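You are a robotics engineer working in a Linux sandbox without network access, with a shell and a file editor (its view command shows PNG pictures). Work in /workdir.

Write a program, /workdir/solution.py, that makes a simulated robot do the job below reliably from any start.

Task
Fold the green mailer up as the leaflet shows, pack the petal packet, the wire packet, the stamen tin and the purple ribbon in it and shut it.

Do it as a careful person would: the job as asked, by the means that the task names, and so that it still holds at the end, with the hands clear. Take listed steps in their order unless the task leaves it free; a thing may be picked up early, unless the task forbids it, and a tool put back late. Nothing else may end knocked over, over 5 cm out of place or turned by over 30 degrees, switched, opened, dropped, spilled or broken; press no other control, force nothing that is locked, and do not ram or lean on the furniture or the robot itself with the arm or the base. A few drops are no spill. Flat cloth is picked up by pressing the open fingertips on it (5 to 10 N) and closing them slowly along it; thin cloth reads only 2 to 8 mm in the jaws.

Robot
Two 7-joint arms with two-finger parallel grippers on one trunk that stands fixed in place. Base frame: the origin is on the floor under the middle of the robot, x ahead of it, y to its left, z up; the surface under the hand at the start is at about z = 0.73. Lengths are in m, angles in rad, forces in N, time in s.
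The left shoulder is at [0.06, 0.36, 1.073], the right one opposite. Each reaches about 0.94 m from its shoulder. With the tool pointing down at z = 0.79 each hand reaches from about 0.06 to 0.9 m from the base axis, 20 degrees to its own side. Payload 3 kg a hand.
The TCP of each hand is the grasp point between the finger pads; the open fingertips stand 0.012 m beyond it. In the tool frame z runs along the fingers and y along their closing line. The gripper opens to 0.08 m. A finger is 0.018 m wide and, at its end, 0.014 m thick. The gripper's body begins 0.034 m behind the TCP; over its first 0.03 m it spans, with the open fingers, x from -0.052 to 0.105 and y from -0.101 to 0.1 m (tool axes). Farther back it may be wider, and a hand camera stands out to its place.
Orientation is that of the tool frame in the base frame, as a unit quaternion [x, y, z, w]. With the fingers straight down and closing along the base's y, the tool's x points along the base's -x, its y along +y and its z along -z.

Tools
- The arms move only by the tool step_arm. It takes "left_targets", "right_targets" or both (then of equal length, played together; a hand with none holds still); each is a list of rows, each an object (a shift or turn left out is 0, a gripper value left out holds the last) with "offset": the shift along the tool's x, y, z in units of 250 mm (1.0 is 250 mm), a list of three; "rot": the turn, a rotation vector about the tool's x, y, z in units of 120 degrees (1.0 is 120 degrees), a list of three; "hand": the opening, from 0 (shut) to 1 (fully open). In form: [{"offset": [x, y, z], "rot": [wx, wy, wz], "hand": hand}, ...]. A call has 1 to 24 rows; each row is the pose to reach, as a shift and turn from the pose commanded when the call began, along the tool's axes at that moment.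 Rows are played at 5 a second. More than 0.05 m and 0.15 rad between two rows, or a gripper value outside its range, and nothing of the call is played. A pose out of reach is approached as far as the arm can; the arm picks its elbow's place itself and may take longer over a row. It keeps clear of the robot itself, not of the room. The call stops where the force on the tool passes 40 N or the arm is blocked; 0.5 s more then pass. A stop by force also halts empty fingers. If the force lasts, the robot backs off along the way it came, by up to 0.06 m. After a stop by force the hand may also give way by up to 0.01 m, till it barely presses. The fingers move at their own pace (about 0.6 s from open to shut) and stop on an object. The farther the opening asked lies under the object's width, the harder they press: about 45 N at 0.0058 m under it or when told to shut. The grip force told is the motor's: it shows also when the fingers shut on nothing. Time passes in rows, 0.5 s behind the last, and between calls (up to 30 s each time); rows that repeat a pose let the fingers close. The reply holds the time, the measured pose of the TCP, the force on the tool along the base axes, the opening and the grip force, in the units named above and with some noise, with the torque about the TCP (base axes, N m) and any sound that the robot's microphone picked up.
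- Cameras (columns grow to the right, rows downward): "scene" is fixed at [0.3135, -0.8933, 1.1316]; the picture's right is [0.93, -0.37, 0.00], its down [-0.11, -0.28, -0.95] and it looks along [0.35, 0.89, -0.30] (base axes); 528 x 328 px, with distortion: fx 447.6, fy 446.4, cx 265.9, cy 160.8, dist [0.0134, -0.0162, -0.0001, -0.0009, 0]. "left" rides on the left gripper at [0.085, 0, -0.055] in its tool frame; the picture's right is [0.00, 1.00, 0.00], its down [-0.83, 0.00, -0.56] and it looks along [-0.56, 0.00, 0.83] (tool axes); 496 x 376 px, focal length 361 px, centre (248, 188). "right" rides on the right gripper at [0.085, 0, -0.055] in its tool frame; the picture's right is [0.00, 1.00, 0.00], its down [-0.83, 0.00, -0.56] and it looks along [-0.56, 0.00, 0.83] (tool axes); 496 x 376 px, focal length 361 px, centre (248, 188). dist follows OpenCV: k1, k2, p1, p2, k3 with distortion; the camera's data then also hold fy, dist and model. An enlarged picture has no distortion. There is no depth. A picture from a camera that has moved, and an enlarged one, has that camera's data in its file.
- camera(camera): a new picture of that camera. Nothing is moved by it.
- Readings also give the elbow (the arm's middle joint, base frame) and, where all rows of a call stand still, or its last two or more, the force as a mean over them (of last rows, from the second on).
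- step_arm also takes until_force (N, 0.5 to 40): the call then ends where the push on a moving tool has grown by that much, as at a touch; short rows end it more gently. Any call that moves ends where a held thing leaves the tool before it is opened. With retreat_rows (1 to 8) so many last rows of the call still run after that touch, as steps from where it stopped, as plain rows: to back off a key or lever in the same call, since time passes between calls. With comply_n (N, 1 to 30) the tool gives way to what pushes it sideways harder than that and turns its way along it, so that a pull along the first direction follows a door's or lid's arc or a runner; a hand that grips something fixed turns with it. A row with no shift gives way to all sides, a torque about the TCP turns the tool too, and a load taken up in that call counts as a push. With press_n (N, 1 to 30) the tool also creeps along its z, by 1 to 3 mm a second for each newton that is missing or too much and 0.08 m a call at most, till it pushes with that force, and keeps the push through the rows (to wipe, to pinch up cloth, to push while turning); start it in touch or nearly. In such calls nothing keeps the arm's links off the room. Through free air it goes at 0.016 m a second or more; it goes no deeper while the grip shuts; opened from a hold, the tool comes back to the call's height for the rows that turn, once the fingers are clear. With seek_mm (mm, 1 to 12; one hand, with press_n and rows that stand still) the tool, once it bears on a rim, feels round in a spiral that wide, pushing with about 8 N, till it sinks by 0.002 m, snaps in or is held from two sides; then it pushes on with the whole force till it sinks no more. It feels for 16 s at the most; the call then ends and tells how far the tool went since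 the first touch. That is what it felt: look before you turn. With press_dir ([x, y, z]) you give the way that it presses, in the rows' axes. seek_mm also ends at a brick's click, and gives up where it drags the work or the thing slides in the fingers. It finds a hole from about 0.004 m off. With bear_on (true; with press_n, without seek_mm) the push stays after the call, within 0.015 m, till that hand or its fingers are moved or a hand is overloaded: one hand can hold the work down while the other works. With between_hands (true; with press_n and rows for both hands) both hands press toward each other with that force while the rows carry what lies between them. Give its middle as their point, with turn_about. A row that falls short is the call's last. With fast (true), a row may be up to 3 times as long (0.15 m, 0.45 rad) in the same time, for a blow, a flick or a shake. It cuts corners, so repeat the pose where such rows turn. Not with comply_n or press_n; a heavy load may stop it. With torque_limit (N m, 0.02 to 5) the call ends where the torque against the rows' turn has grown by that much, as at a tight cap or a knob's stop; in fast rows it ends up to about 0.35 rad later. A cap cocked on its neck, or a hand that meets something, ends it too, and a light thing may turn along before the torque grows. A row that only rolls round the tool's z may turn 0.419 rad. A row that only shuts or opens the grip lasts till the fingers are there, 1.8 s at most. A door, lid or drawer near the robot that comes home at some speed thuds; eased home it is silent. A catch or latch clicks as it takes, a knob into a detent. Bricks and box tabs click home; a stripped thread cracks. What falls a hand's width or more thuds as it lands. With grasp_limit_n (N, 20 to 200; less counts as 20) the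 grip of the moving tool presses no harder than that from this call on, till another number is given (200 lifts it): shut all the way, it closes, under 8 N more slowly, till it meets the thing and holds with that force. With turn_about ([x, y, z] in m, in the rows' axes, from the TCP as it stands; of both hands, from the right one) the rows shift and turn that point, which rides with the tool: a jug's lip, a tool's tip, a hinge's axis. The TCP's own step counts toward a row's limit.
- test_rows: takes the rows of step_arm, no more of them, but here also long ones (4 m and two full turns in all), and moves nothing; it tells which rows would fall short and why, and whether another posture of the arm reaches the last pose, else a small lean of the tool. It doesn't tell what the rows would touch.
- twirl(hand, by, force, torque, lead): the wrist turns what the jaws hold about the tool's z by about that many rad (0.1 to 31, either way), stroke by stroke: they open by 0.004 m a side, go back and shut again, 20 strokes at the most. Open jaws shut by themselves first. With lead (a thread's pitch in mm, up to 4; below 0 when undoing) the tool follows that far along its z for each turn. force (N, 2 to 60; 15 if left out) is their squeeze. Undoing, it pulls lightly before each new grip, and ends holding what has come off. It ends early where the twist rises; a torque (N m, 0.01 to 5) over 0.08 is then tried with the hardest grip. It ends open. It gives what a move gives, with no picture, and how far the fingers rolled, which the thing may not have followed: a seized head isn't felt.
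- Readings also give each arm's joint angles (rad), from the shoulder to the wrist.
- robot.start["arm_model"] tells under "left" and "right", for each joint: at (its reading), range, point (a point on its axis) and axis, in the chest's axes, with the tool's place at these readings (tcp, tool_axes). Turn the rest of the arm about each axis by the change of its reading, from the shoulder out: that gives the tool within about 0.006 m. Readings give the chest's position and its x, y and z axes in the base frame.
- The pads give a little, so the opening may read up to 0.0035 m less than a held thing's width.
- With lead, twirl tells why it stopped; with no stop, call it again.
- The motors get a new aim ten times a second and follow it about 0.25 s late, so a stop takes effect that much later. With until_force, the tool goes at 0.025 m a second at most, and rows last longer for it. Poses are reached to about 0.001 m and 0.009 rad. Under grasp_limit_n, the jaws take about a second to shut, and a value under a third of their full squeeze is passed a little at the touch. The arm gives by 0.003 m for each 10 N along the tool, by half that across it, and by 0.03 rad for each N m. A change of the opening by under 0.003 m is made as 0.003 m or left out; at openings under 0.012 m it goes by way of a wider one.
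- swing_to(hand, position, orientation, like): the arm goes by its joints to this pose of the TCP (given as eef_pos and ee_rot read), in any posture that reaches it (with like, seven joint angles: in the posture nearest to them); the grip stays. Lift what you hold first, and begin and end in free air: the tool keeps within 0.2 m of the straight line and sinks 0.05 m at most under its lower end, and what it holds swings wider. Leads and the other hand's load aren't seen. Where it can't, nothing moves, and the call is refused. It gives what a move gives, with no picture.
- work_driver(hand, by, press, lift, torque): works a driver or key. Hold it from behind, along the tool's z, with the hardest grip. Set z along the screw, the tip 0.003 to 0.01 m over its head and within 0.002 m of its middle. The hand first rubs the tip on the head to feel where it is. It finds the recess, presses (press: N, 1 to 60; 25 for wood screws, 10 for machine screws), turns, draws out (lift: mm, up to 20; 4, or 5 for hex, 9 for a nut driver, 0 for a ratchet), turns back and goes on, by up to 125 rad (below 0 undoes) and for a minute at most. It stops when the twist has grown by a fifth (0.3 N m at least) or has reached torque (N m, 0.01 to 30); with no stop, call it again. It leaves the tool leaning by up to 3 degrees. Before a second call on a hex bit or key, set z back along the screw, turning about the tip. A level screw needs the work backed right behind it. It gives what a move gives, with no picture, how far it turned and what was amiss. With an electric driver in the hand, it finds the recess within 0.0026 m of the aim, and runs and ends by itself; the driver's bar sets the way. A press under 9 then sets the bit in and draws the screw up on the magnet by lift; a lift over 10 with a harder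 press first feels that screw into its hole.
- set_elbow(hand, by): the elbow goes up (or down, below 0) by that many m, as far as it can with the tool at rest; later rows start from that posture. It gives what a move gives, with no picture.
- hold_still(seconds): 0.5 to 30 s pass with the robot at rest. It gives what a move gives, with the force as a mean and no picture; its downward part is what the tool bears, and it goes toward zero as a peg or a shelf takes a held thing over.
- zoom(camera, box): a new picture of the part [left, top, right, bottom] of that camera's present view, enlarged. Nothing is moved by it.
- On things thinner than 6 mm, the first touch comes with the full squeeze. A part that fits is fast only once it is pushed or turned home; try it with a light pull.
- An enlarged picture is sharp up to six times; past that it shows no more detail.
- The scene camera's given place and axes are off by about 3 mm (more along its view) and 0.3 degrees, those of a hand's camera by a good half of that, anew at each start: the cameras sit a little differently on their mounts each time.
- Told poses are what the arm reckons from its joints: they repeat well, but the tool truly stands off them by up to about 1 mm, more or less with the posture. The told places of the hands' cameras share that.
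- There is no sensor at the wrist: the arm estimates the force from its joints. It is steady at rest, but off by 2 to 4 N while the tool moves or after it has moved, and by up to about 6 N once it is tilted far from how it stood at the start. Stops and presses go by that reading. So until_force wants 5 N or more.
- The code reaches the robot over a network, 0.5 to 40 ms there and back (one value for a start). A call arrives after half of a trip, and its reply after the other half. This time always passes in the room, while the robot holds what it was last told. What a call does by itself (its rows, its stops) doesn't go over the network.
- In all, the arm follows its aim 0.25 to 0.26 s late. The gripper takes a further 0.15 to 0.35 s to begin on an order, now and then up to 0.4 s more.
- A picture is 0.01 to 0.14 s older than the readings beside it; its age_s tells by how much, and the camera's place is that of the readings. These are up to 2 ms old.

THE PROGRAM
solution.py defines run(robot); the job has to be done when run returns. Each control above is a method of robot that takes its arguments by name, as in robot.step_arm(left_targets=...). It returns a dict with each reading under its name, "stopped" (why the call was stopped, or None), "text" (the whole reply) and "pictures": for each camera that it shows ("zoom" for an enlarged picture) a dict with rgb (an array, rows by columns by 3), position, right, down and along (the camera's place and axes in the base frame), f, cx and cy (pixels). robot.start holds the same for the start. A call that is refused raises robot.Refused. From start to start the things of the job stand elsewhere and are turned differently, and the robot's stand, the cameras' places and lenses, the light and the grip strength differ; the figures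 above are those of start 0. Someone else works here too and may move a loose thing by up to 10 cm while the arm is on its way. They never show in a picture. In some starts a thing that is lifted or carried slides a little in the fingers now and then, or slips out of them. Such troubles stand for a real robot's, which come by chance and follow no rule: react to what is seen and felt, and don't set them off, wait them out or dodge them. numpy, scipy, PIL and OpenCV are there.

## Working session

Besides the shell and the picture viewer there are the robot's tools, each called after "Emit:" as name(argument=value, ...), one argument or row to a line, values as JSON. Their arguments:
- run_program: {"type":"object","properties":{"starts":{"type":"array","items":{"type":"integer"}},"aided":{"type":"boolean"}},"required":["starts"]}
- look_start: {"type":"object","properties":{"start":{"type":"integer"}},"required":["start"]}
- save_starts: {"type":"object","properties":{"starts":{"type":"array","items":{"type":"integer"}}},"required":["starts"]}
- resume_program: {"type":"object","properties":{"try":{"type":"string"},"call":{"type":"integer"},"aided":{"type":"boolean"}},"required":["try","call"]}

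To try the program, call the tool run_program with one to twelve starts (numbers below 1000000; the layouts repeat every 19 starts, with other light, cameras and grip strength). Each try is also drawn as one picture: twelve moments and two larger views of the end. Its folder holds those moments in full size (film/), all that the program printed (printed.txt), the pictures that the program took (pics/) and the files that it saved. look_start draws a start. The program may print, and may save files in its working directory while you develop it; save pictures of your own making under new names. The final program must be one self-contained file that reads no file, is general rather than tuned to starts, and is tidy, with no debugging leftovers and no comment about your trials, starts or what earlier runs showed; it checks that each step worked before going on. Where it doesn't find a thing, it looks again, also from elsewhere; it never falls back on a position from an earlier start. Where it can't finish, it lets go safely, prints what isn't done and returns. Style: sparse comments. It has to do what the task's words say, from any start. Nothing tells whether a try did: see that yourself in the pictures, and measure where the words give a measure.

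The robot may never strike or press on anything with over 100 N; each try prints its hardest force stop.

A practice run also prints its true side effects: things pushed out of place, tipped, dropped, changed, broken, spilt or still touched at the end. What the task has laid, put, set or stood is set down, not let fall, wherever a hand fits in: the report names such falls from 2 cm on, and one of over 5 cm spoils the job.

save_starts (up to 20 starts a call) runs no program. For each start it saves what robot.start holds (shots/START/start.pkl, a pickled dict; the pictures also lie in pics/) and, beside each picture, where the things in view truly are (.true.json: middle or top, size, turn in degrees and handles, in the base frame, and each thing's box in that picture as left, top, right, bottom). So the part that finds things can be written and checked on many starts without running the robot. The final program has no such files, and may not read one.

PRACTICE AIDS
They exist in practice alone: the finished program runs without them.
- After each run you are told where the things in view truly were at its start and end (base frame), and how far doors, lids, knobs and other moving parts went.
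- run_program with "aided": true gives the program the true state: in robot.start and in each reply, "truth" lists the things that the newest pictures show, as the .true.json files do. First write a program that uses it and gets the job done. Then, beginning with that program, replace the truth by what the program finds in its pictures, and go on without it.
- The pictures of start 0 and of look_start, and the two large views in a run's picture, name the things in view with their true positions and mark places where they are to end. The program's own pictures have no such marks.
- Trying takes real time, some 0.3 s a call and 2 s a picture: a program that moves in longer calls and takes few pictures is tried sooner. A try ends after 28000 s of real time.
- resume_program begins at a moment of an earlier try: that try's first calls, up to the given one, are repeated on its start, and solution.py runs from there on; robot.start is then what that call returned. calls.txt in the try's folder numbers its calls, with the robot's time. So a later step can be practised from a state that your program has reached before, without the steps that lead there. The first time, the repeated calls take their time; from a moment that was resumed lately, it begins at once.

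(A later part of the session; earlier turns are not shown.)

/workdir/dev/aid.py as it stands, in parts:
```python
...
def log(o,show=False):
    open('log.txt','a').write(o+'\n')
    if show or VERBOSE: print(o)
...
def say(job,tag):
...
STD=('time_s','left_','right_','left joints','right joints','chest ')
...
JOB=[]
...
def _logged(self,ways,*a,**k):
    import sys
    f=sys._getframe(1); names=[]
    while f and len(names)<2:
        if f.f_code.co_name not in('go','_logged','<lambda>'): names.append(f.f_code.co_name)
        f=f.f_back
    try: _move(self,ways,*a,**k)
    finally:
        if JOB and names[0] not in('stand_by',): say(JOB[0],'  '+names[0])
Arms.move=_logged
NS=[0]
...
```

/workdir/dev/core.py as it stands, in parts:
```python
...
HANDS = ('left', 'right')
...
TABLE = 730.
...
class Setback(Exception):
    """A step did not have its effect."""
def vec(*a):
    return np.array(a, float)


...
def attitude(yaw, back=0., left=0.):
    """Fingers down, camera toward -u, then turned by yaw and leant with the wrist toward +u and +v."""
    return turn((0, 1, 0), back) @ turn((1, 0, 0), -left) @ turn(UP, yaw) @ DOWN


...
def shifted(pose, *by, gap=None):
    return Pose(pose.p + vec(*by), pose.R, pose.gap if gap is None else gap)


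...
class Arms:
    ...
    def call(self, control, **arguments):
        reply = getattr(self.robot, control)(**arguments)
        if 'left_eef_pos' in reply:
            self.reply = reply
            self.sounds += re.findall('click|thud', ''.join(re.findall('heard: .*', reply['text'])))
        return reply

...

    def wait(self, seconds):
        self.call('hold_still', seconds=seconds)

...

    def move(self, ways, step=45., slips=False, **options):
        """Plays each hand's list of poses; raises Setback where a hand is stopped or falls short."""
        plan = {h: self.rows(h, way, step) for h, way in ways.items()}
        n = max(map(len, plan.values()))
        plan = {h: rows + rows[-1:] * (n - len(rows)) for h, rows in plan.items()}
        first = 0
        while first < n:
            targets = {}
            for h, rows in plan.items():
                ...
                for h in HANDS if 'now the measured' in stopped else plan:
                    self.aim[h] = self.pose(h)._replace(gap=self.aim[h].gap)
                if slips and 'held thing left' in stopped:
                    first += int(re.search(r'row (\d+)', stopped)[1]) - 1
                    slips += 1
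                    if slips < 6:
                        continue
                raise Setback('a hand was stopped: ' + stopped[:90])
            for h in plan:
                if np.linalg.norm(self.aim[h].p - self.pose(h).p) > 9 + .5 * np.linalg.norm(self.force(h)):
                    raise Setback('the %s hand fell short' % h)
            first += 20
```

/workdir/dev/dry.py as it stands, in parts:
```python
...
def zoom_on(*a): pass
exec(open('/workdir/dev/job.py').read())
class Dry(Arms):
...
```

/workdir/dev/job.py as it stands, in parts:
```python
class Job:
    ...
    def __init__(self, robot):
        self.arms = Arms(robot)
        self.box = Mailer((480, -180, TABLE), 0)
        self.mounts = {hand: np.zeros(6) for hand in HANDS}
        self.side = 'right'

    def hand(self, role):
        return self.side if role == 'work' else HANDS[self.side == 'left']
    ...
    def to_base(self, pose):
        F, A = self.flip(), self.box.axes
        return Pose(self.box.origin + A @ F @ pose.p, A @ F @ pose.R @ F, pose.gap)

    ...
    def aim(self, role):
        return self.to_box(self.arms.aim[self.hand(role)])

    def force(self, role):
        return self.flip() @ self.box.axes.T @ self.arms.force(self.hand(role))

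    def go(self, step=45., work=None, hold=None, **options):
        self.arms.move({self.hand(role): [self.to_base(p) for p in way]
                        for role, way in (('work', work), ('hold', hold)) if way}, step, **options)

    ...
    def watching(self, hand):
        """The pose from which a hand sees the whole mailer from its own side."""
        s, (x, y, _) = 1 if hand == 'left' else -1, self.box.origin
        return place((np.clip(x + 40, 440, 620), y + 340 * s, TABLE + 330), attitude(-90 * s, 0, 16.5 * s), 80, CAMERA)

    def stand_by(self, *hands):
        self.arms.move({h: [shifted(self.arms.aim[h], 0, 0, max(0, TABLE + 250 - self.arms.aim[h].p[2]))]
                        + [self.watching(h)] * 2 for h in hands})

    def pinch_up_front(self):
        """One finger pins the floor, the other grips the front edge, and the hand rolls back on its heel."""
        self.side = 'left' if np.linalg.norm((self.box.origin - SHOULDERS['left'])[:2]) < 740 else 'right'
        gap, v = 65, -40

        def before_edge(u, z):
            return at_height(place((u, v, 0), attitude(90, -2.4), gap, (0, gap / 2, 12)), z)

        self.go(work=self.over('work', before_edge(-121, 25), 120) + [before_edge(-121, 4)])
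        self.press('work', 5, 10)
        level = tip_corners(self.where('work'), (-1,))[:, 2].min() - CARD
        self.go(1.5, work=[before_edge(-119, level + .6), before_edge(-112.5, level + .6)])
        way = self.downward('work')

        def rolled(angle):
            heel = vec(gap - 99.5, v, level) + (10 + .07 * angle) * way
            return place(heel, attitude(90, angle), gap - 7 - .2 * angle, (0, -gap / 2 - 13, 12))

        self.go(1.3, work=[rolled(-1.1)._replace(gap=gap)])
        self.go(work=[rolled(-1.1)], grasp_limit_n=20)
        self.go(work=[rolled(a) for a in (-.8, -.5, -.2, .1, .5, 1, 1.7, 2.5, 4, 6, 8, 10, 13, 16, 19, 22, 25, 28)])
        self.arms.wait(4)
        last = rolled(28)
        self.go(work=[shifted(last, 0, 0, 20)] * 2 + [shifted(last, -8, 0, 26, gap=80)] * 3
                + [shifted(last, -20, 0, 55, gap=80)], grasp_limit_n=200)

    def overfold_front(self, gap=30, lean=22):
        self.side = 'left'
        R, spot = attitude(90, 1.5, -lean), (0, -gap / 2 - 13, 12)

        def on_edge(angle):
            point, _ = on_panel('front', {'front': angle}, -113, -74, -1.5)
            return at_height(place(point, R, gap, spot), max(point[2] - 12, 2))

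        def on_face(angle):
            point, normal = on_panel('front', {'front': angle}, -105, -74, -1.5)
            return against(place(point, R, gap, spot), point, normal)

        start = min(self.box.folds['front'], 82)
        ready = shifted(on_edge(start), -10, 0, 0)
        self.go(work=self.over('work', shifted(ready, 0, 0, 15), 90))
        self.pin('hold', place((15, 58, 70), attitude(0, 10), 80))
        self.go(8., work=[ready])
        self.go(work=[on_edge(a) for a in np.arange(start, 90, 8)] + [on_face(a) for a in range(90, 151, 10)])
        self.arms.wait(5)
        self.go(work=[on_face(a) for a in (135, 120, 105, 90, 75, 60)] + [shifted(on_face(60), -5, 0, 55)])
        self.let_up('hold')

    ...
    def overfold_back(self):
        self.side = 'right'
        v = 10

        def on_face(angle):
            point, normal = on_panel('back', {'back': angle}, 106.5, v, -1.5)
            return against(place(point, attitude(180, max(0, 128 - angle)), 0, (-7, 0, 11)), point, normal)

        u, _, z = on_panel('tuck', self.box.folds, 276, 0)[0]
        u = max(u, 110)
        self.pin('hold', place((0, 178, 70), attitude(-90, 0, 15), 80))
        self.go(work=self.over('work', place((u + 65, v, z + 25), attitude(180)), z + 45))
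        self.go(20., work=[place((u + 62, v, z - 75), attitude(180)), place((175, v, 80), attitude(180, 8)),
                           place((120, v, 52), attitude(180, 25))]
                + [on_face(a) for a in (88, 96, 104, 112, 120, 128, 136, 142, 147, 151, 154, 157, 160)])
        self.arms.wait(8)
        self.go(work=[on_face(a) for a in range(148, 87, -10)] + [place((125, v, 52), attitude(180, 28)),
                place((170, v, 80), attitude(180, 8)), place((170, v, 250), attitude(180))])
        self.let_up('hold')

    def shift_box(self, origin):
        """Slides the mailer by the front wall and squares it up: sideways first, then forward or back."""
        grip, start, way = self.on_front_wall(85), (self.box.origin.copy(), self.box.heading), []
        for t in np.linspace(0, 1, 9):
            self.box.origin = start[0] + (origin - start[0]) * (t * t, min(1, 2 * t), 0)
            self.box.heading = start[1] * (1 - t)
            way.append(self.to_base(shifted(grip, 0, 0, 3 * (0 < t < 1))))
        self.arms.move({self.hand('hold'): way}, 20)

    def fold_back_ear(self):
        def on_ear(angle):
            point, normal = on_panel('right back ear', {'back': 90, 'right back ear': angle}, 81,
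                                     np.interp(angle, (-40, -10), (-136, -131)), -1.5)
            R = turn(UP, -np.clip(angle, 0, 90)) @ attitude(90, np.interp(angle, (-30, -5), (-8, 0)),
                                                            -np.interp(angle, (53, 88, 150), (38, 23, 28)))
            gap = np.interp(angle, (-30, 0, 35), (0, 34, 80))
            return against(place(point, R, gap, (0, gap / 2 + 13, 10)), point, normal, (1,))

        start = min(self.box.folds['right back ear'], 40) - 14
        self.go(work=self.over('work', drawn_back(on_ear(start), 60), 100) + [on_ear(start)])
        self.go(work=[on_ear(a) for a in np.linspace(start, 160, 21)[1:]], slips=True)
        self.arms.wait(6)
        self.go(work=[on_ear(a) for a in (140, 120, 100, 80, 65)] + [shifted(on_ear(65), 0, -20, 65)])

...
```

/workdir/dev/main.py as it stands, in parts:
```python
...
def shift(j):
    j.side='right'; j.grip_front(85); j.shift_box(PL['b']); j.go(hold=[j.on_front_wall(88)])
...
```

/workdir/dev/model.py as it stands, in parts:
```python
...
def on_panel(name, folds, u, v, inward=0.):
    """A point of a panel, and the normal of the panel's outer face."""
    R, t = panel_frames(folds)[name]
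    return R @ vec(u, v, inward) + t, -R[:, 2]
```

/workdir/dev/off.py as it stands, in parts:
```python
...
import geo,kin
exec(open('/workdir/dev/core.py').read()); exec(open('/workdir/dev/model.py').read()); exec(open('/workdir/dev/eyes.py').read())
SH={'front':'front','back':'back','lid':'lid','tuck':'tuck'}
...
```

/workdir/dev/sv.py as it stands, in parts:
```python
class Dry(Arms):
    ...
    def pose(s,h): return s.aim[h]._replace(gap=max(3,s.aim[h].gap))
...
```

```bash
cd /workdir; grep '>' runs/064_start6/log.txt | cut -c1-220 | tail -4; sed -n '/^\[82\]/,/^\[126\]/p' runs/064_start3/log.txt | cut -c1-160 | grep -v '=='; ls runs/064_start3 runs/064_start3/pics | head -70 | tr '\n' ' '; cat dev/last; cat dev/geo.py
```

```text
    > 66 stops so far: 1, the hardest at 40 N
    > 67 stops so far: 1, the hardest at 40 N
    > 68 left hand out of reach, approached as far as the arm can: row 6 (row 6: joint 3, 5 at its end (1 is at the shoulder); short by 0.04 m and 0.087 rad)
    > 68 stops so far: 1, the hardest at 40 N
[82]   let_up t=166 L[-1,0,-2] off(-1.3,0.6,0.1) 
[86]   grip_front t=172 L[0,1,0] off(-0.3,-0.4,0.1) 
[87]   grip_front t=174 L[0,1,-1]w2.9/44N off(-0.1,-0.4,0.1) front=85 back=88
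[88]   shift_box t=176 L[0,1,0]w2.9/43N off(0.0,-0.7,-0.2) 
[89]   shift t=177 L[0,1,0]w2.9/44N off(-0.3,-0.8,0.0) front=88 back=86
[93]   fold_back_ear t=180 L[0,1,0]w2.9/44N R[0,0,1]w0.0/33N off(-0.2,-0.6,-0.0) back=84 rbe=-20
[95]   fold_back_ear t=188 L[0,0,-1]w2.9/44N R[1,-1,1] off(0.6,-0.1,0.3) back=82 rbe=157
[97]   fold_back_ear t=197 L[1,-1,-1]w2.9/44N R[1,0,1] off(-0.0,-0.8,-0.2) back=79 rbe=91
[98]   fold_front_ear t=199 L[0,0,-1]w2.9/44N R[0,0,1] off(-0.0,-0.7,-0.2) 
[99]   fold_front_ear t=202 L[0,1,-1]w2.9/44N R[1,0,1] off(-0.6,-1.4,-0.3) rfe=147
[101]   fold_front_ear t=211 L[0,0,0]w2.9/44N R[1,0,0] off(-0.0,-0.6,0.1) rfe=86
[105]   release_front t=216 L[0,0,0] off(0.3,-0.6,0.3) front=82
[106]   release_front t=217 L[0,0,0] off(0.3,-0.6,0.3) 
[110]   grip_front t=223 R[-1,0,0] off(-0.3,0.6,0.2) 
[111]   grip_front t=224 R[-1,0,0]w2.9/43N off(-0.2,-0.1,0.2) front=88
[112]   fold_back_ear t=227 L[-1,0,0] R[0,0,1]w2.9/44N off(-0.3,-0.4,0.3) 
[114]   fold_back_ear t=234 L[0,0,-1] R[-1,0,0]w2.9/44N off(-0.2,-0.5,0.3) 
[116]   fold_back_ear t=244 L[-1,0,-3] R[0,0,1]w2.9/43N off(-0.3,-0.4,0.3) 
[120]   fold_front_ear t=251 L[0,0,2] R[-1,1,2]w2.9/44N off(-0.3,-0.1,0.3) 
[121]   fold_front_ear t=254 L[1,2,1] R[-1,0,1]w2.9/43N off(-0.4,-0.1,0.3) lfe=148
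[123]   fold_front_ear t=262 L[0,1,-1] R[0,-1,1]w2.9/44N off(-0.3,-0.4,0.2) lfe=86
runs/064_start3: calls.txt film film.png log.txt pics printed.txt snap01.pkl snap02.pkl snap03.pkl snap04.pkl snap05.pkl snap06.pkl snap07.pkl snap08.pkl snap09.pkl snap10.pkl snap11.pkl solution.py  runs/064_start3/pics: 000_left.json 000_left.png 000_right.json 000_right.png 000_scene.json 000_scene.png 001_scene.json 001_scene.png 003_left.json 003_left.png 004_right.json 004_right.png 007_right.json 007_right.png 008_left.json 008_left.png 010_right.json 010_right.png 011_left.json 011_left.png 028_left.json 028_left.png 029_right.json 029_right.png 047_left.json 047_left.png 048_right.json 048_right.png 073_left.json 073_left.png 074_right.json 074_right.png 089_left.json 089_left.png 090_right.json 090_right.png 107_left.json 107_left.png 108_right.json 108_right.png 114_right.json 114_right.png 115_zoom.json 115_zoom.png 129_right.json 129_right.png 130_zoom.json 130_zoom.png 134_left.json #!/usr/bin/env python3
# last n cols width gamma  -> /tmp/s.png from newest run
import glob,cv2,numpy as np,sys
a=sys.argv[1:]+['']*6
n=int(a[0] or 6); c=int(a[1] or 3); w=int(a[2] or 496); g=float(a[3] or 1)
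run=sorted(glob.glob('/workdir/runs/%s*'%a[4]))[-1]
fs=sorted(glob.glob(run+'/pics/*.png'),key=lambda f:int(f.split('/')[-1].split('_')[0]))[-n:]
ims=[]
for f in fs:
    i=cv2.imread(f); i=cv2.resize(i,(w,w*3//4),interpolation=cv2.INTER_AREA); i=((i/255.)**g*255).astype(np.uint8); cv2.putText(i,f.split('/')[-1],(4,14),0,.5,(0,255,255),1); ims.append(i)
while len(ims)%c: ims.append(0*ims[0])
cv2.imwrite('/tmp/s.png',np.vstack([np.hstack(ims[i:i+c]) for i in range(0,len(ims),c)]))
import numpy as np, cv2
from scipy.spatial.transform import Rotation as Rot
D=np.pi/180
def mirror(P): return [(u,-v) for u,v in P]
def flip(P): return [(-u,v) for u,v in P]
EAR=[(59.5,92.5),(112,92.5),(111,119),(96.5,145),(64,145),(59.5,140)]
WING=[(117.5,84.5),(217.5,84.5),(200.5,133.5),(164,133.5),(143,121),(127,108),(119,95)]
PAN={'base':(None,None,None,[(-56.5,-95.5),(56.5,-95.5),(56.5,95.5),(-56.5,95.5)]),
 'front':('base',(-56.5,0),(-1,0),[(-114.5,-93),(-56.5,-93),(-56.5,93),(-114.5,93)]),
 'back':('base',(56.5,0),(1,0),[(114.5,-93),(56.5,-93),(56.5,93),(114.5,93)]),
 'lid':('back',(114.5,0),(1,0),[(114.5,-85),(224,-85),(224,85),(114.5,85)]),
 'tuck':('lid',(224,0),(1,0),[(224,-80),(254,-80),(270,-74),(276,-58),(276,58),(270,74),(254,80),(224,80)])}
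for s,n in((1,'l'),(-1,'r')):
    m=(lambda P:P) if s>0 else mirror
    PAN[n+'fe']=('front',(0,92.5*s),(0,s),m(flip(EAR))); PAN[n+'be']=('back',(0,92.5*s),(0,s),m(EAR))
    PAN[n+'wing']=('lid',(0,84.5*s),(0,s),m(WING))
    PAN[n+'out']=('base',(0,96*s),(0,s),m([(-58,96),(58,96),(58,154),(-58,154)]))
    PAN[n+'top']=(n+'out',(0,154*s),(0,s),m([(-54,154),(54,154),(54,160.5),(-54,160.5)]))
    PAN[n+'in']=(n+'top',(0,160.5*s),(0,s),m([(-54,160.5),(54,160.5),(50.5,217),(40,220),(-40,220),(-50.5,217)]))
def frames(ang):
    T={}
    for n,(par,h,d,P) in PAN.items():
        if par is None: T[n]=(np.eye(3),np.array([0,0,1.5])); continue
        R0,t0=T[par]; ax=np.cross([*d,0],[0,0,1.]); R=Rot.from_rotvec(ax*ang.get(n,0)*D).as_matrix(); h=np.array([*h,0.])
        T[n]=(R0@R,t0+R0@(h-R@h))
    return T
def polyd(Q,P):
    P=np.array(P,float); d=np.full(len(Q),1e9); ins=np.zeros(len(Q),bool)
    for a,b in zip(P,np.roll(P,-1,0)):
        e=b-a; t=np.clip((Q-a)@e/(e@e),0,1); d=np.minimum(d,np.hypot(*(Q-a-t[:,None]*e).T))
        if e[1]: ins^=((a[1]>Q[:,1])!=(b[1]>Q[:,1]))&(Q[:,0]<a[0]+(Q[:,1]-a[1])*e[0]/e[1])
    return np.where(ins,-d,d)
def loft(secs,st=3):
    out=[]
    for (z0,*a),(z1,*b) in zip(secs,secs[1:]):
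        for t in np.linspace(0,1,int(abs(z1-z0)/st)+2):
            x0,x1,y0,y1=np.array(a)*(1-t)+np.array(b)*t; z=z0+(z1-z0)*t
            xs=np.linspace(x0,x1,int((x1-x0)/st)+2); ys=np.linspace(y0,y1,int((y1-y0)/st)+2)
            X,Y=np.meshgrid(xs,ys); m=np.ones(X.shape,bool)
            if 0<t<1: m[1:-1,1:-1]=False
            out.append(np.c_[X[m],Y[m],np.full(m.sum(),z)])
    return np.vstack(out)
def cyl(a,b,r,st=6):
    a,b=np.array(a,float),np.array(b,float); d=b-a; L=np.linalg.norm(d); d/=L
    x=np.cross(d,[.3,.5,.8]); x/=np.linalg.norm(x); y=np.cross(d,x); t=np.linspace(0,2*np.pi,int(6.28*r/st)+4)
    return np.vstack([a+d*s+r*(np.cos(t)[:,None]*x+np.sin(t)[:,None]*y) for s in np.linspace(0,L,int(L/st)+2)])
FIXED={'body':loft([(-34,-19,19,-98,98),(-42,-22,22,-101,101),(-105,-29,29,-96,96)],4),'box':loft([(-45,-52,-29,-22,22),(-81,-52,-29,-22,22)]),
 'cam':np.vstack([loft([(-50,92,100,-13,13),(-65,75,110,-13,13),(-82,86,94,-13,13)]),cyl((28,0,-93),(80,0,-73),6,3)]),'wrist':cyl((0,0,-105),(0,0,-270),50),'bulge':loft([(-107,-24,24,-92,-40),(-160,-24,24,-88,-40)],4)}
_h={}
def hand(w):
    w=round(w)
    if w not in _h:
        t=loft([(12,-6,6,0,13),(8,-9,9,0,13),(-5,-9,9,0,13)],2); f=loft([(-5.5,-9,9,6,15),(-22,-10.5,10.5,11,24.5),(-34,-10.5,10.5,11,24.5)],2)
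        o=np.array([0,w/2,0]); m=np.array([1,-1,1])
        _h[w]=dict(FIXED,**{'tip+':t+o,'tip-':(t+o)*m,'fl+':f+o,'fl-':(f+o)*m})
    return _h[w]
MIRRORED=[False]
def cloud(pose):
    p,R,w=pose; return {k:(v*(1,-1,1) if MIRRORED[0] or R[0,1]>.5 and p[1]>0 else v)@R.T+p for k,v in hand(w).items()}
def clear(pose,ang,other=None,lim=6):
    T=frames(ang); out={}; C=cloud(pose)
    for k,X in C.items():
        out[k,'table']=X[:,2].min()
        for n,(R,t) in T.items():
            Q=(X-t)@R; m=np.abs(Q[:,2])<lim+1.5
            if not m.any(): continue
            a=polyd(Q[m,:2],PAN[n][3]); b=np.abs(Q[m,2])-1.5
            out[k,n]=np.where((a>0)&(b>0),np.hypot(a,b),np.maximum(a,b)).min()
    if other is not None:
        from scipy.spatial import cKDTree
        O=cloud(other); tr=cKDTree(np.vstack(list(O.values())))
        for k,X in C.items(): out[k,'other']=tr.query(X[::2],distance_upper_bound=40)[0].min()-12
    return {k:round(float(v),1) for k,v in out.items() if v<lim}
def sweep(tag,steps,lim=6):
    """steps: (label,pose,ang,other)"""
    W={}
    for lab,pose,ang,other in steps:
        for k,v in clear(pose,ang,other,lim).items():
            w=W.setdefault(k,[v,lab,lab,lab]); w[3]=lab
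            if v<w[0]: w[0],w[1]=v,lab
    print(tag+':','; '.join('%s/%s %.1f@%s[%s..%s]'%(*k,*w) for k,w in W.items()))
def draw(poses,ang,fn='/tmp/d.png',views=((0,0),(90,0),(0,90),(-40,25)),S=1.1):
    ims=[]
    for az,el in views:
        V=Rot.from_euler('zy',[-az,-el],degrees=True).as_matrix(); im=np.full((480,520,3),255,'u1')
        pr=lambda X:np.c_[260-(X@V.T)[:,1]*S,(360 if el<80 else 260)-(X@V.T)[:,2]*S].astype('i4')
        for n,(R,t) in frames(ang).items():
            cv2.polylines(im,[pr(np.c_[np.array(PAN[n][3],float),np.zeros(len(PAN[n][3]))]@R.T+t)],True,(0,140,0),2)
        for pose,c in zip(poses,((200,80,0),(0,60,200))):
            for k,X in cloud(pose).items(): cv2.polylines(im,[cv2.convexHull(pr(X))],True,c,1)
        ims.append(im)
    cv2.imwrite(fn,np.vstack([np.hstack(ims[:2]),np.hstack(ims[2:])]) if len(ims)==4 else np.hstack(ims))
def Rx(a): return Rot.from_euler('x',a*D).as_matrix()
def Ry(a): return Rot.from_euler('y',a*D).as_matrix()
def Rz(a): return Rot.from_euler('z',a*D).as_matrix()
DOWN=np.diag([-1.,1,-1]); A=lambda *a: np.array(a,float)
def cs(a): return np.cos(a*D),np.sin(a*D)
def ori(yaw,lu=0,lv=0): return Ry(lu)@Rx(-lv)@Rz(yaw)@DOWN
def at(p,R,e=(0,0,12),w=0): return (A(*p)-R@A(*e),R,w)
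```

```bash
cd /workdir; ls runs/064_start3/pics/*.png | sed 's/.*\///' | tr '\n' ' '; python3 - <<'EOF'
import cv2,glob,numpy as np
fs=sorted(glob.glob('/workdir/runs/064_start3/pics/*.png'))
sel=[f for f in fs if 107<=int(f.split('/')[-1][:3])<=175][:12]
ims=[]
for f in sel:
    i=cv2.resize(cv2.imread(f),(496,376)); cv2.putText(i,f.split('/')[-1],(4,14),0,.5,(0,255,255),1); ims.append(i)
while len(ims)%3: ims.append(0*ims[0])
cv2.imwrite('/tmp/s.png',np.vstack([np.hstack(ims[i:i+3]) for i in range(0,len(ims),3)]))
EOF
```

```text
000_left.png 000_right.png 000_scene.png 001_scene.png 003_left.png 004_right.png 007_right.png 008_left.png 010_right.png 011_left.png 028_left.png 029_right.png 047_left.png 048_right.png 073_left.png 074_right.png 089_left.png 090_right.png 107_left.png 108_right.png 114_right.png 115_zoom.png 129_right.png 130_zoom.png 134_left.png 135_right.png 146_left.png 147_zoom.png 154_left.png 155_zoom.png 185_left.png 186_right.png 187_scene.png 
```

View /tmp/s.png

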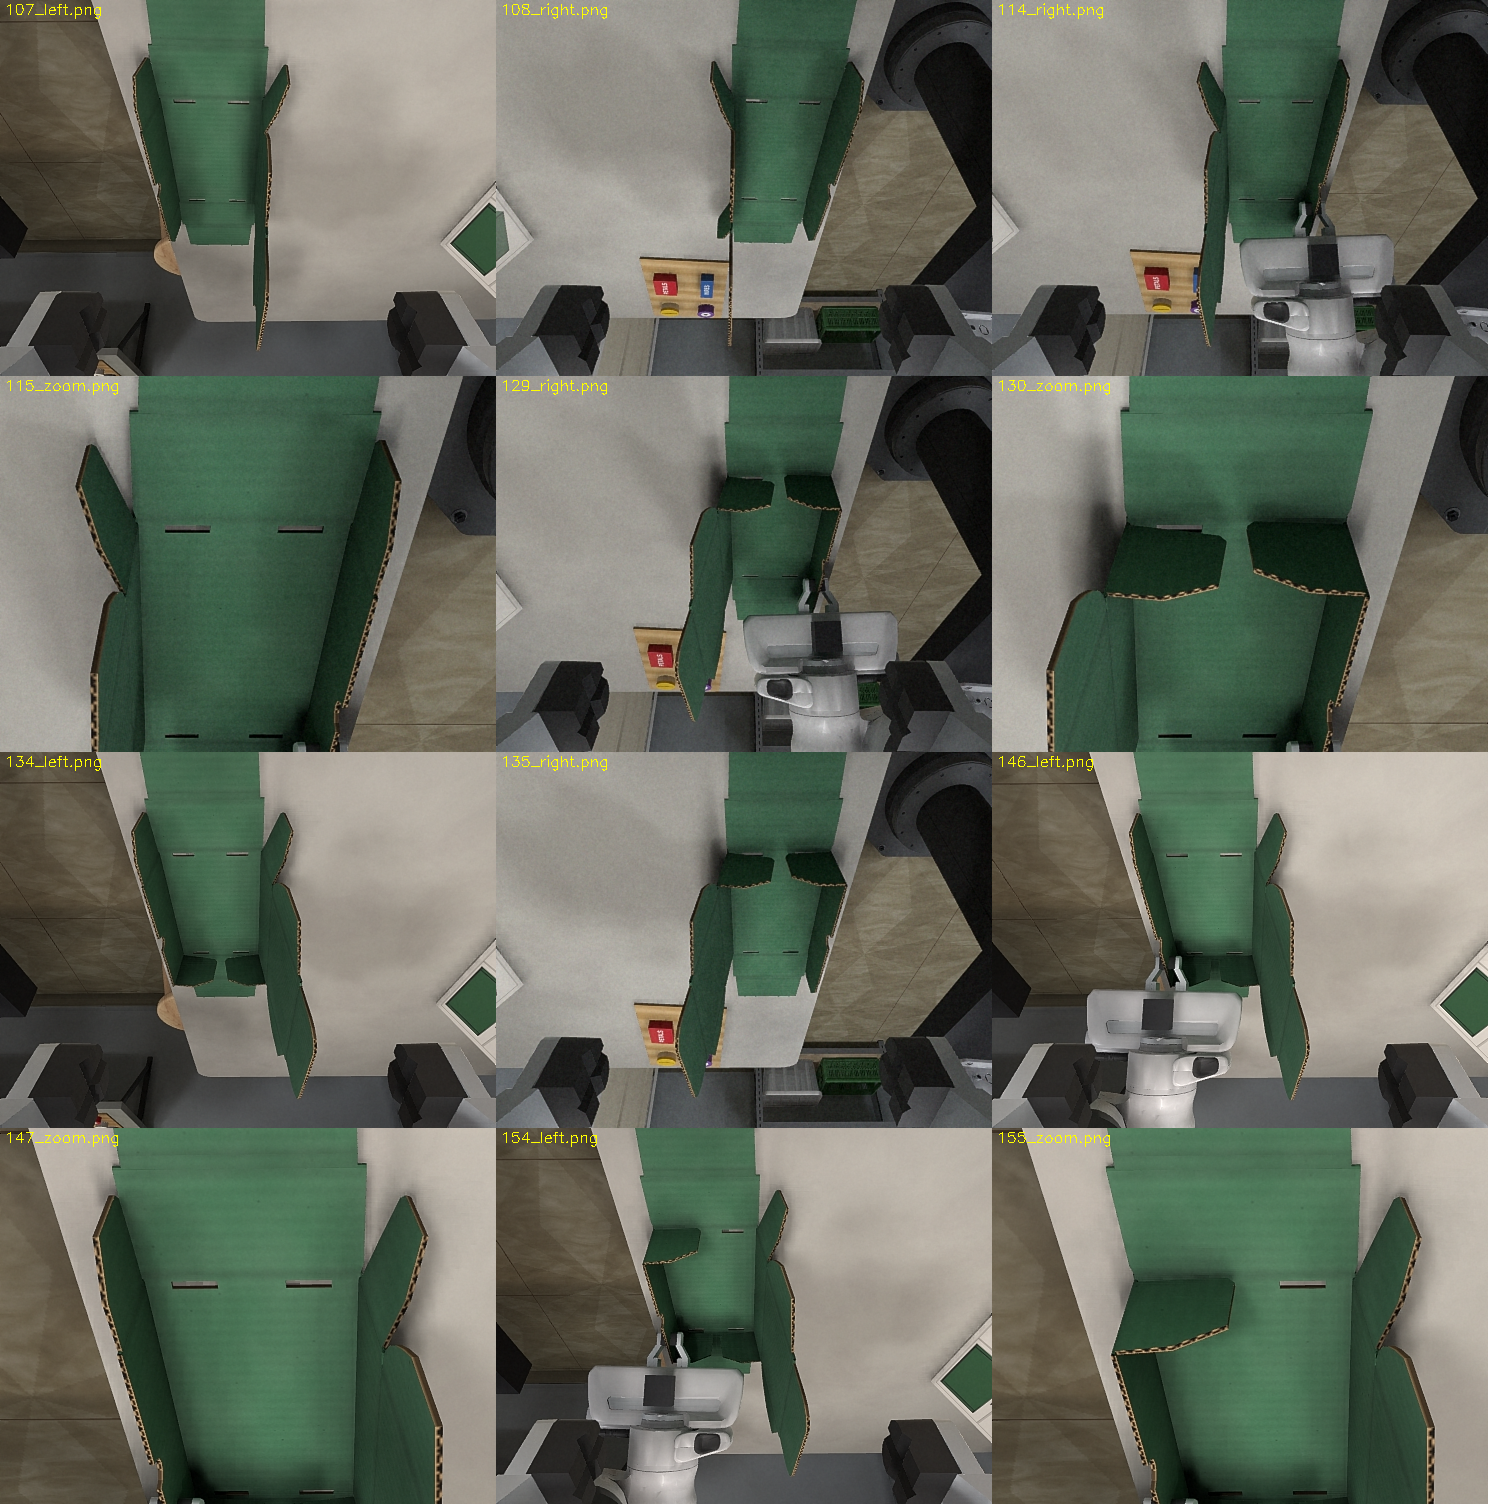

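```bash
cd /workdir; tail -5 runs/064_start6/calls.txt | cut -c1-300; cat dev/kin.py; python3 -c "
import pickle
s=pickle.load(open('shots/6/start.pkl','rb'))
print([k for k in s]); 
for h in ('left','right'): print([j['range'] for j in s['arm_model'][h]['joints']] if 'joints' in s['arm_model'][h] else s['arm_model'][h])
"
```

```text
67 128.6 s step_arm
68 131.9 s step_arm
69 131.9 s camera
70 131.9 s camera
71 132.0 s camera
import pickle,json,numpy as np
from geo import *
AM=pickle.load(open('/workdir/shots/0/start.pkl','rb'))['arm_model']; CH=np.array([0,0,1.073])
POSES=json.load(open('/workdir/dev/poses.json'))
def rod(a,t):
    K=np.array([[0,-a[2],a[1]],[a[2],0,-a[0]],[-a[1],a[0],0]]); return np.eye(3)+np.sin(t)*K+(1-np.cos(t))*K@K
def fk(h,q):
    m=AM[h]; R=np.eye(3); t=CH.copy(); P=[];Ax=[]
    for a,p,q0,qi in zip(np.array(m['axis']),np.array(m['point']),m['at'],q):
        a=a/np.linalg.norm(a); P.append(R@p+t); Ax.append(R@a); Ri=rod(a,qi-q0); t=t+R@(p-Ri@p); R=R@Ri
    return R@m['tcp']+t,R@np.array(m['tool_axes']).T,np.array(P),np.array(Ax)
def twist(R,h):
    z=-R[:,2]; ax=np.cross([0,0,1.],z); n=np.linalg.norm(ax); tv=ax/n*np.arctan2(n,z[2]) if n>1e-9 else ax*0
    Y=Rot.from_rotvec(-tv).as_matrix()@R@DOWN; y=np.degrees(np.arctan2(Y[1,0],Y[0,0])); c=-80 if h=='left' else 70
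    return tv,(y-c+180)%360-180+c
def ik(h,p,R,q=None):
    lo,hi=np.array(AM[h]['range']).T
    if q is None:
        s=-1 if h=='left' else 1; az=np.arctan2(p[1]+.36*s,p[0]-.06); q=np.array([s*az,.5,0,2.,0,.7,-s*(twist(R,h)[1]*D-az)]); q=np.clip(q,lo,hi)
    for i in range(60):
        t,Rt,P,Ax=fk(h,q); e=np.r_[p-t,.3*Rot.from_matrix(R@Rt.T).as_rotvec()]
        J=np.vstack([np.cross(Ax,t-P).T,.3*Ax.T]); Ji=J.T@np.linalg.inv(J@J.T+2e-4*np.eye(6))
        g=np.array([0,0,-.1*q[2],0,-.02*q[4],0,0])+np.maximum(lo+.3-q,0)*.3+np.minimum(hi-.3-q,0)*.3
        dq=Ji@e+(np.eye(7)-Ji@J)@g*(i<50); q=np.clip(q+dq*min(1,.3/np.abs(dq).max()),lo,hi)
    return q,np.linalg.norm(e)*1e3,min((q-lo).min(),(hi-q).min())
def caps(h,q):
    t,R,P,Ax=fk(h,q); seg=lambda a,b,r:[(a+(b-a)*s,r) for s in np.linspace(0,1,6)]
    f=P[4]-Ax[4]*.384*np.sign(Ax[4]@(P[4]-P[3]))
    return seg(P[1],P[3],.065)+seg(f,P[4],.06)+seg(P[4],P[6]+0,.055)+seg(t-R[:,2]*.15,t-R[:,2]*.25,.048)
def world(pose,lay):
    x,y,h=lay; M=Rz(h); return np.array([x,y,.73])+M@pose[0]*1e-3,M@pose[1]
def reach(tag,pairs,lays=None):
    """pairs: list of (left pose|None, right pose|None)"""
    out=[]
    for i,lay in (enumerate(POSES) if lays is None else lays.items()):
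        err={'left':0,'right':0}; mg={'left':9,'right':9}; gap=999; low=999
        for pr in pairs:
            C=[]
            for h,ps in zip(('left','right'),pr):
                if ps is None: continue
                q,e,m=ik(h,*world(ps,lay)); err[h]=max(err[h],e); mg[h]=min(mg[h],m); C.append(caps(h,q))
                low=min(low,min(c[2]-r-.73 for c,r in C[-1])*1e3)
            if len(C)==2: gap=min(gap,min(np.linalg.norm(a-b)-r-s for a,r in C[0] for b,s in C[1])*1e3)
        f=''.join(' %s%s'%(h[0].upper(),'!%d'%err[h] if err[h]>2 else '~%.2f'%mg[h]) for h in err if err[h]>2 or mg[h]<.15)
        if gap<30: f+=' gap%d'%gap
        if low<35: f+=' low%d'%low
        if f: out.append('%s:%s'%(i,f))
    print(tag,'reach:',' |'.join(out) or 'ok')
['stopped', 'text', 'time_s', 'left_eef_pos', 'left_ee_rot', 'left_contact_force', 'left_wrist_torque', 'left_gripper_width', 'left_finger_force', 'left_joint angles', 'left_elbow', 'right_eef_pos', 'right_ee_rot', 'right_contact_force', 'right_wrist_torque', 'right_gripper_width', 'right_finger_force', 'right_joint angles', 'right_elbow', 'chest position', 'chest axes', 'pictures', 'arm_model']
{'at': [0.02234, -0.1789, 0.02217, 2.42112, 0.00541, 0.89937, 0.04136], 'range': [[-2.86234, 2.86234], [-1.72788, 1.72788], [-2.86234, 2.86234], [0.10472, 3.03687], [-2.86234, 2.86234], [-0.57596, 3.12414], [-3.64774, 2.07694]], 'point': [[0.06, 0.36, 0.0], [0.06, 0.36, 0.0], [0.0038, 0.3613, 0.311], [0.0849, 0.3576, 0.3256], [0.4365, 0.3428, 0.1513], [0.4365, 0.3428, 0.1513], [0.5245, 0.3392, 0.0443]], 'axis': [[0.0, 0.0, -1.0], [0.0223, 0.9998, 0.0], [0.1779, -0.004, -0.984], [0.0441, 0.999, 0.0039], [-0.7823, 0.0321, 0.6221], [0.0407, 0.9992, -0.0003], [0.0, 0.0003, 1.0]], 'slides': [False, False, False, False, False, False, False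], 'tcp': [0.5245, 0.3391, -0.0557], 'tool_axes': [[-1.0, -0.0005, 0.0], [-0.0005, 1.0, -0.0003], [0.0, -0.0003, -1.0]]}
{'at': [0.54332, -0.27349, 0.159, 2.36946, 0.04974, 1.04301, 0.67195], 'range': [[-2.86234, 2.86234], [-1.72788, 1.72788], [-2.86234, 2.86234], [0.10472, 3.03687], [-2.86234, 2.86234], [-0.57596, 3.12414], [-3.64774, 2.07694]], 'point': [[0.06, -0.36, 0.0], [0.06, -0.36, 0.0], [-0.0131, -0.4041, 0.3043], [0.0473, -0.3524, 0.3263], [0.337, -0.117, 0.204], [0.337, -0.117, 0.204], [0.4059, -0.0623, 0.097]], 'axis': [[0.0, 0.0, 1.0], [-0.5169, 0.856, 0.0], [-0.2312, -0.1396, 0.9628], [-0.6409, 0.7664, -0.0428], [0.6763, 0.5374, -0.5037], [-0.6221, 0.783, 0.0001], [-0.0002, 0.0, -1.0]], 'slides': [False, False, False, False, False, False, False], 'tcp': [0.4058, -0.0623, -0.003], 'tool_axes': [[-1.0, 0.0005, 0.0002], [0.0005, 1.0, 0.0], [-0.0002, 0.0, -1.0]]}
```

View /workdir/runs/064_start6/film.png

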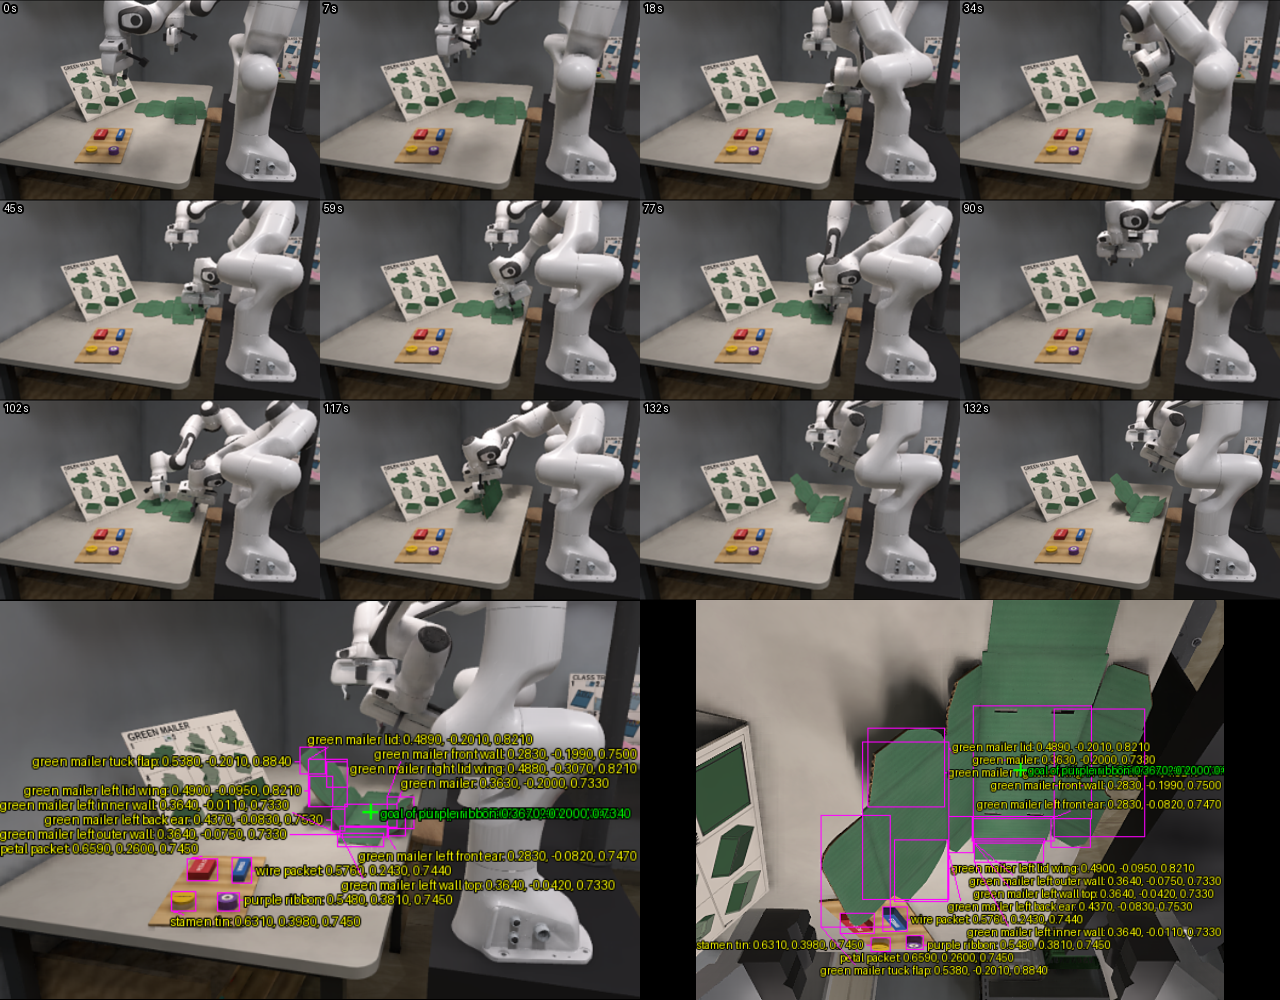

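```bash
cd /workdir; cat > /tmp/x.py <<'EOF'
def q(j,t):
    print(t,[(h[0],np.round(j.arms.reply[h+'_joint angles'],2).tolist(),np.round(j.arms.reply[h+'_elbow'],2).tolist(),j.arms.pose(h).p.round().tolist()) for h in HANDS[:1]])
def s1(j):
    q(j,'start')
    r=j.arms.call('set_elbow',hand='left',by=.3); q(j,'elbow'); print([l for l in r['text'].split('\n') if not l.startswith(STD)])
    try: j.stand_by(*HANDS)
    except Setback as e: print(e)
    q(j,'standby')
    r=j.arms.call('set_elbow',hand='left',by=.3); q(j,'elbow')
    try: j.stand_by(*HANDS)
    except Setback as e: print(e)
    q(j,'standby')
    P=j.watching('left')
    r=j.arms.call('swing_to',hand='left',position=(P.p/1e3).tolist(),orientation=Rotation.from_matrix(P.R).as_quat().tolist(),like=[.5,0,0,2.3,0,.9,1.]); q(j,'swing');print([l for l in r['text'].split('\n') if not l.startswith(STD)])
EOF
dev/b s1 /tmp/x.py
```

```text
(no output)
```

Emit:
resume_program(
  try="064_start6",
  call=67,
  aided=true,
)

```text
start 6: the program ran to its end; ended at 142 s after 6 calls; force stops 1, the hardest at 40 N; side effects: none; picture: runs/065_start6/film.png
truly, at the start (base frame, m): green mailer middle [0.364, -0.179, 0.731], turned -81.0 degrees; petal packet middle [0.659, 0.26, 0.745], turned -79.0 degrees; green mailer inside top [0.368, -0.178, 0.733], turned -81.0 degrees; wire packet middle [0.576, 0.243, 0.744], turned -79.0 degrees; stamen tin middle [0.631, 0.398, 0.745], turned -169.0 degrees; purple ribbon middle [0.548, 0.381, 0.745], turned 11.0 degrees; parts board middle [0.608, 0.311, 0.733], turned -169.0 degrees; green mailer left back ear middle [0.428, -0.049, 0.731], turned to 0.0 degrees (shut 90.0, open 0.0); green mailer left outer wall middle [0.344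, -0.056, 0.731], turned to -0.0 degrees (shut 90.0, open 0.0); green mailer left wall top middle [0.338, -0.024, 0.731], turned to 0.0 degrees (shut 90.0, open 0.0); green mailer left inner wall middle [0.333, 0.008, 0.731], turned to 0.0 degrees (shut 90.0, open 0.0); green mailer left lid wing middle [0.515, -0.046, 0.731], turned to 0.0 degrees (shut 90.0, open 0.0); green mailer back wall middle [0.449, -0.165, 0.731], turned to -0.0 degrees (shut 90.0, open 0.0); green mailer left front ear middle [0.262, -0.077, 0.731], turned to -0.0 degrees (shut 90.0, open 0.0); green mailer lid middle [0.531, -0.151, 0.731], turned to -0.0 degrees (shut 90.0, open 0.0); green mailer front wall middle [0.28, -0.193, 0.731], turned to 0.0 degrees (shut 90.0, open 0.0)
truly, at the end (base frame, m): green mailer middle [0.363, -0.2, 0.733], turned -91.0 degrees; petal packet middle [0.659, 0.26, 0.745], turned -79.0 degrees; green mailer inside top [0.367, -0.2, 0.734], turned -91.0 degrees; wire packet middle [0.576, 0.243, 0.744], turned -79.0 degrees; stamen tin middle [0.631, 0.398, 0.745], turned -169.0 degrees; purple ribbon middle [0.548, 0.381, 0.745], turned 11.0 degrees; green mailer right lid wing middle [0.488, -0.307, 0.821], turned to 0.6 degrees (shut 90.0, open 0.0); green mailer left lid wing middle [0.49, -0.095, 0.821], turned to 0.1 degrees (shut 90.0, open 0.0); green mailer tuck flap middle [0.538, -0.201, 0.884], turned to 0.1 degrees (shut 90.0, open 0.0); green mailer right back ear middle [0.435, -0.318, 0.753], turned to 0.3 degrees (shut 90.0, open 0.0); green mailer left back ear middle [0.437, -0.083, 0.753], turned to 0.1 degrees (shut 90.0, open 0.0); green mailer left inner wall middle [0.364, -0.011, 0.733], turned to -0.1 degrees (shut 90.0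, open 0.0); green mailer right inner wall middle [0.361, -0.389, 0.733], turned to -0.1 degrees (shut 90.0, open 0.0); green mailer left wall top middle [0.364, -0.042, 0.733], turned to -0.2 degrees (shut 90.0, open 0.0); green mailer right wall top middle [0.361, -0.357, 0.733], turned to 0.0 degrees (shut 90.0, open 0.0); green mailer lid middle [0.489, -0.201, 0.821], turned to 0.5 degrees (shut 90.0, open 0.0)
truly, parts that move: green mailer left back ear turns from 90 (shut) to 0 (open) degrees: 0 at the start, 0 to 0.1 on the way, 0.1 at the end; green mailer left outer wall turns from 90 (shut) to 0 (open) degrees: -0 at the start, -0 to 0.6 on the way, 0.1 at the end; green mailer left wall top turns from 90 (shut) to 0 (open) degrees: 0 at the start, -0.2 to 0 on the way, -0.2 at the end; green mailer left inner wall turns from 90 (shut) to 0 (open) degrees: 0 at the start, -0.1 to 0 on the way, -0.1 at the end; green mailer left lid wing turns from 90 (shut) to 0 (open) degrees: 0 at the start, 0 to 0.1 on the way, 0.1 at the end; green mailer back wall turns from 90 (shut) to 0 (open) degrees: -0 at the start, -0 to 106.5 on the way, 53 at the end; green mailer left front ear turns from 90 (shut) to 0 (open) degrees: -0 at the start, -21.4 to -0 on the way, -6.7 at the end; green mailer lid turns from 90 (shut) to 0 (open) degrees: -0 at the start, -0 to 0.9 on the way, 0.5 at the end
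start [('l', [-0.7, -0.89, 2.12, 2.33, 2.43, 0.35, -2.27], [-0.1, 0.13, 1.24], [267.0, -112.0, 814.0])]
elbow [('l', [-1.08, -0.61, 2.39, 2.23, 2.83, 0.16, -2.98], [0.0, 0.13, 1.3], [267.0, -113.0, 815.0])]
['left hand out of reach, approached as far as the arm can: row 1', 'stops so far: 1, the hardest at 40 N']
the left hand fell short
standby [('l', [-1.7, -0.09, 2.88, 2.16, 2.84, -0.32, -3.37], [0.09, 0.26, 1.38], [296.0, -86.0, 989.0])]
elbow [('l', [-1.7, -0.09, 2.88, 2.16, 2.84, -0.32, -3.37], [0.1, 0.26, 1.38], [296.0, -86.0, 989.0])]
the left hand fell short
standby [('l', [-1.7, -0.09, 2.88, 2.16, 2.84, -0.32, -3.37], [0.1, 0.26, 1.38], [296.0, -86.0, 989.0])]
swing [('l', [2.01, -0.74, -1.31, 2.41, -0.67, 0.86, -0.44], [0.22, 0.5, 1.32], [440.0, 43.0, 1031.0])]
['stops so far: 1, the hardest at 40 N']
```

```bash
cd /workdir
python3 - <<'EOF'
import re
p='/workdir/dev/job.py'; s=open(p).read()
s=s.replace("""        self.side = 'right'

    def hand""","""        self.postures = {}
        self.side = 'right'

    def hand""")
a=s.index("    def stand_by"); b=s.index("    def pinch_up_front")
s=s[:a]+'''    def stand_by(self, *hands):
        """Takes the hands up to their watching poses, and unwinds an arm that has twisted itself on the way."""
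        arms = self.arms
        arms.move({h: [shifted(arms.aim[h], 0, 0, max(0, TABLE + 250 - arms.aim[h].p[2]))] + [self.watching(h)] * 2
                   for h in hands}, exact=False)
        for hand in hands:
            usual = self.postures.setdefault(hand, arms.joints(hand))
            if abs(arms.joints(hand) - usual)[[2, 4]].max() > 1.1 and arms.pose(hand).p[2] > TABLE + 180:
                arms.swing(hand, self.watching(hand), usual)
            arms.check(hand)

'''+s[b:]
s=s.replace("def overfold_front(self, gap=30, lean=22):\n        self.side = 'left'\n        R, spot = attitude(90, 1.5, -lean), (0, -gap / 2 - 13, 12)",
"def overfold_front(self, top=150):\n        self.side = 'left'\n        R, gap, spot = attitude(90, 1.5, -22), 30, (0, -28, 12)")
s=s.replace("""        self.go(work=[on_edge(a) for a in np.arange(start, 90, 8)] + [on_face(a) for a in range(90, 151, 10)])
        self.arms.wait(5)
        self.go(work=[on_face(a) for a in (135, 120, 105, 90, 75, 60)] + [shifted(on_face(60), -5, 0, 55)])""",
"""        self.go(work=[on_edge(a) for a in np.arange(start, 90, 8)] + [on_face(a) for a in range(90, top + 1, 10)],
                exact=False)
        self.arms.wait(5)
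        self.go(work=[on_face(a) for a in np.linspace(top - 15, .4 * top, 6)] + [shifted(on_face(.4 * top), -5, 0, 55)])""")
s=s.replace("""                + [on_face(a) for a in (88, 96, 104, 112, 120, 128, 136, 142, 147, 151, 154, 157, 160)])
        self.arms.wait(8)
        self.go(work=[on_face(a) for a in range(148, 87, -10)]""","""                + [on_face(a) for a in (88, 96, 104, 112, 120, 128, 136, 142, 147, 151, 154)])
        for angle in (157, 160, 163, 166):
            self.arms.wait(1.5)
            if self.force('work')[2] < 24:
                self.go(work=[on_face(angle)])
        self.arms.wait(10); say(self,'dwelt')
        self.go(work=[on_face(a) for a in range(158, 87, -7)]""")
s=s.replace("""        for t in np.linspace(0, 1, 9):
            self.box.origin = start[0] + (origin - start[0]) * (t * t, min(1, 2 * t), 0)
            self.box.heading = start[1] * (1 - t)
            way.append(self.to_base(shifted(grip, 0, 0, 3 * (0 < t < 1))))""","""        for t in .5 - .5 * np.cos(np.linspace(0, np.pi, 20)):
            self.box.origin = start[0] + (origin - start[0]) * (t * t, t * (2 - t), 0)
            self.box.heading = start[1] * (1 - t)
            way.append(self.to_base(shifted(grip, 0, 0, 2 * np.sin(np.pi * t))))""")
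s=s.replace("""            point, normal = on_panel('right back ear', {'back': 90, 'right back ear': angle}, 81,""",
"""            point, normal = on_panel('right back ear', {'back': back, 'right back ear': angle}, 81,""")
s=s.replace("""        start = min(self.box.folds['right back ear'], 40) - 14
""","""        back, start = self.box.folds['back'], min(self.box.folds[self.side + ' back ear'], 40) - 16
""")
open(p,'w').write(s)
p='/workdir/dev/core.py'; s=open(p).read()
s=s.replace("""    def wait(self, seconds):""","""    def joints(self, hand):
        return vec(*self.reply[hand + '_joint angles'])

    def check(self, hand):
        if np.linalg.norm(self.aim[hand].p - self.pose(hand).p) > 9 + .5 * np.linalg.norm(self.force(hand)):
            raise Setback('the %s hand fell short' % hand)

    def swing(self, hand, pose, like):
        try:
            self.call('swing_to', hand=hand, position=(pose.p / 1e3).tolist(),
                      orientation=Rotation.from_matrix(pose.R).as_quat().tolist(), like=like.tolist())
        except self.robot.Refused:
            return
        self.aim[hand] = self.pose(hand)._replace(gap=self.aim[hand].gap)

    def wait(self, seconds):""")
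s=s.replace("def move(self, ways, step=45., slips=False, **options):","def move(self, ways, step=45., slips=False, exact=True, **options):")
s=s.replace("""            for h in plan:
                if np.linalg.norm(self.aim[h].p - self.pose(h).p) > 9 + .5 * np.linalg.norm(self.force(h)):
                    raise Setback('the %s hand fell short' % h)
""","""            for h in plan if exact else ():
                self.check(h)
""")
open(p,'w').write(s)
p='/workdir/dev/aid.py'; s=open(p).read()
s=s.replace("""        if JOB and names[0] not in('stand_by',): say(JOB[0],'  '+names[0])""","""        if JOB and names[0] not in('stand_by',): say(JOB[0],'  '+names[0])
        elif JOB: log('    q '+' '.join(h[0]+str(self.joints(h).round(1).tolist()).replace(' ','') for h in ways))""")
open(p,'w').write(s)
EOF
cat >> dev/main.py <<'EOF'
def first_front(j): j.overfold_front(130)
EOF
dev/b "calib,plan,pinch,first_front,snap,hoist,snap,J.overfold_front,snap,J.overfold_back,snap,shift,snap1,J.fold_back_ear,snap1,J.fold_front_ear,snap1,side1,J.lock_side,snap1,J.release_front,snap,'left',grip,J.fold_back_ear,snap1,J.fold_front_ear,snap1,side2,J.lock_side,J.release_front,snap,items"
```

```text
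(no output)
```

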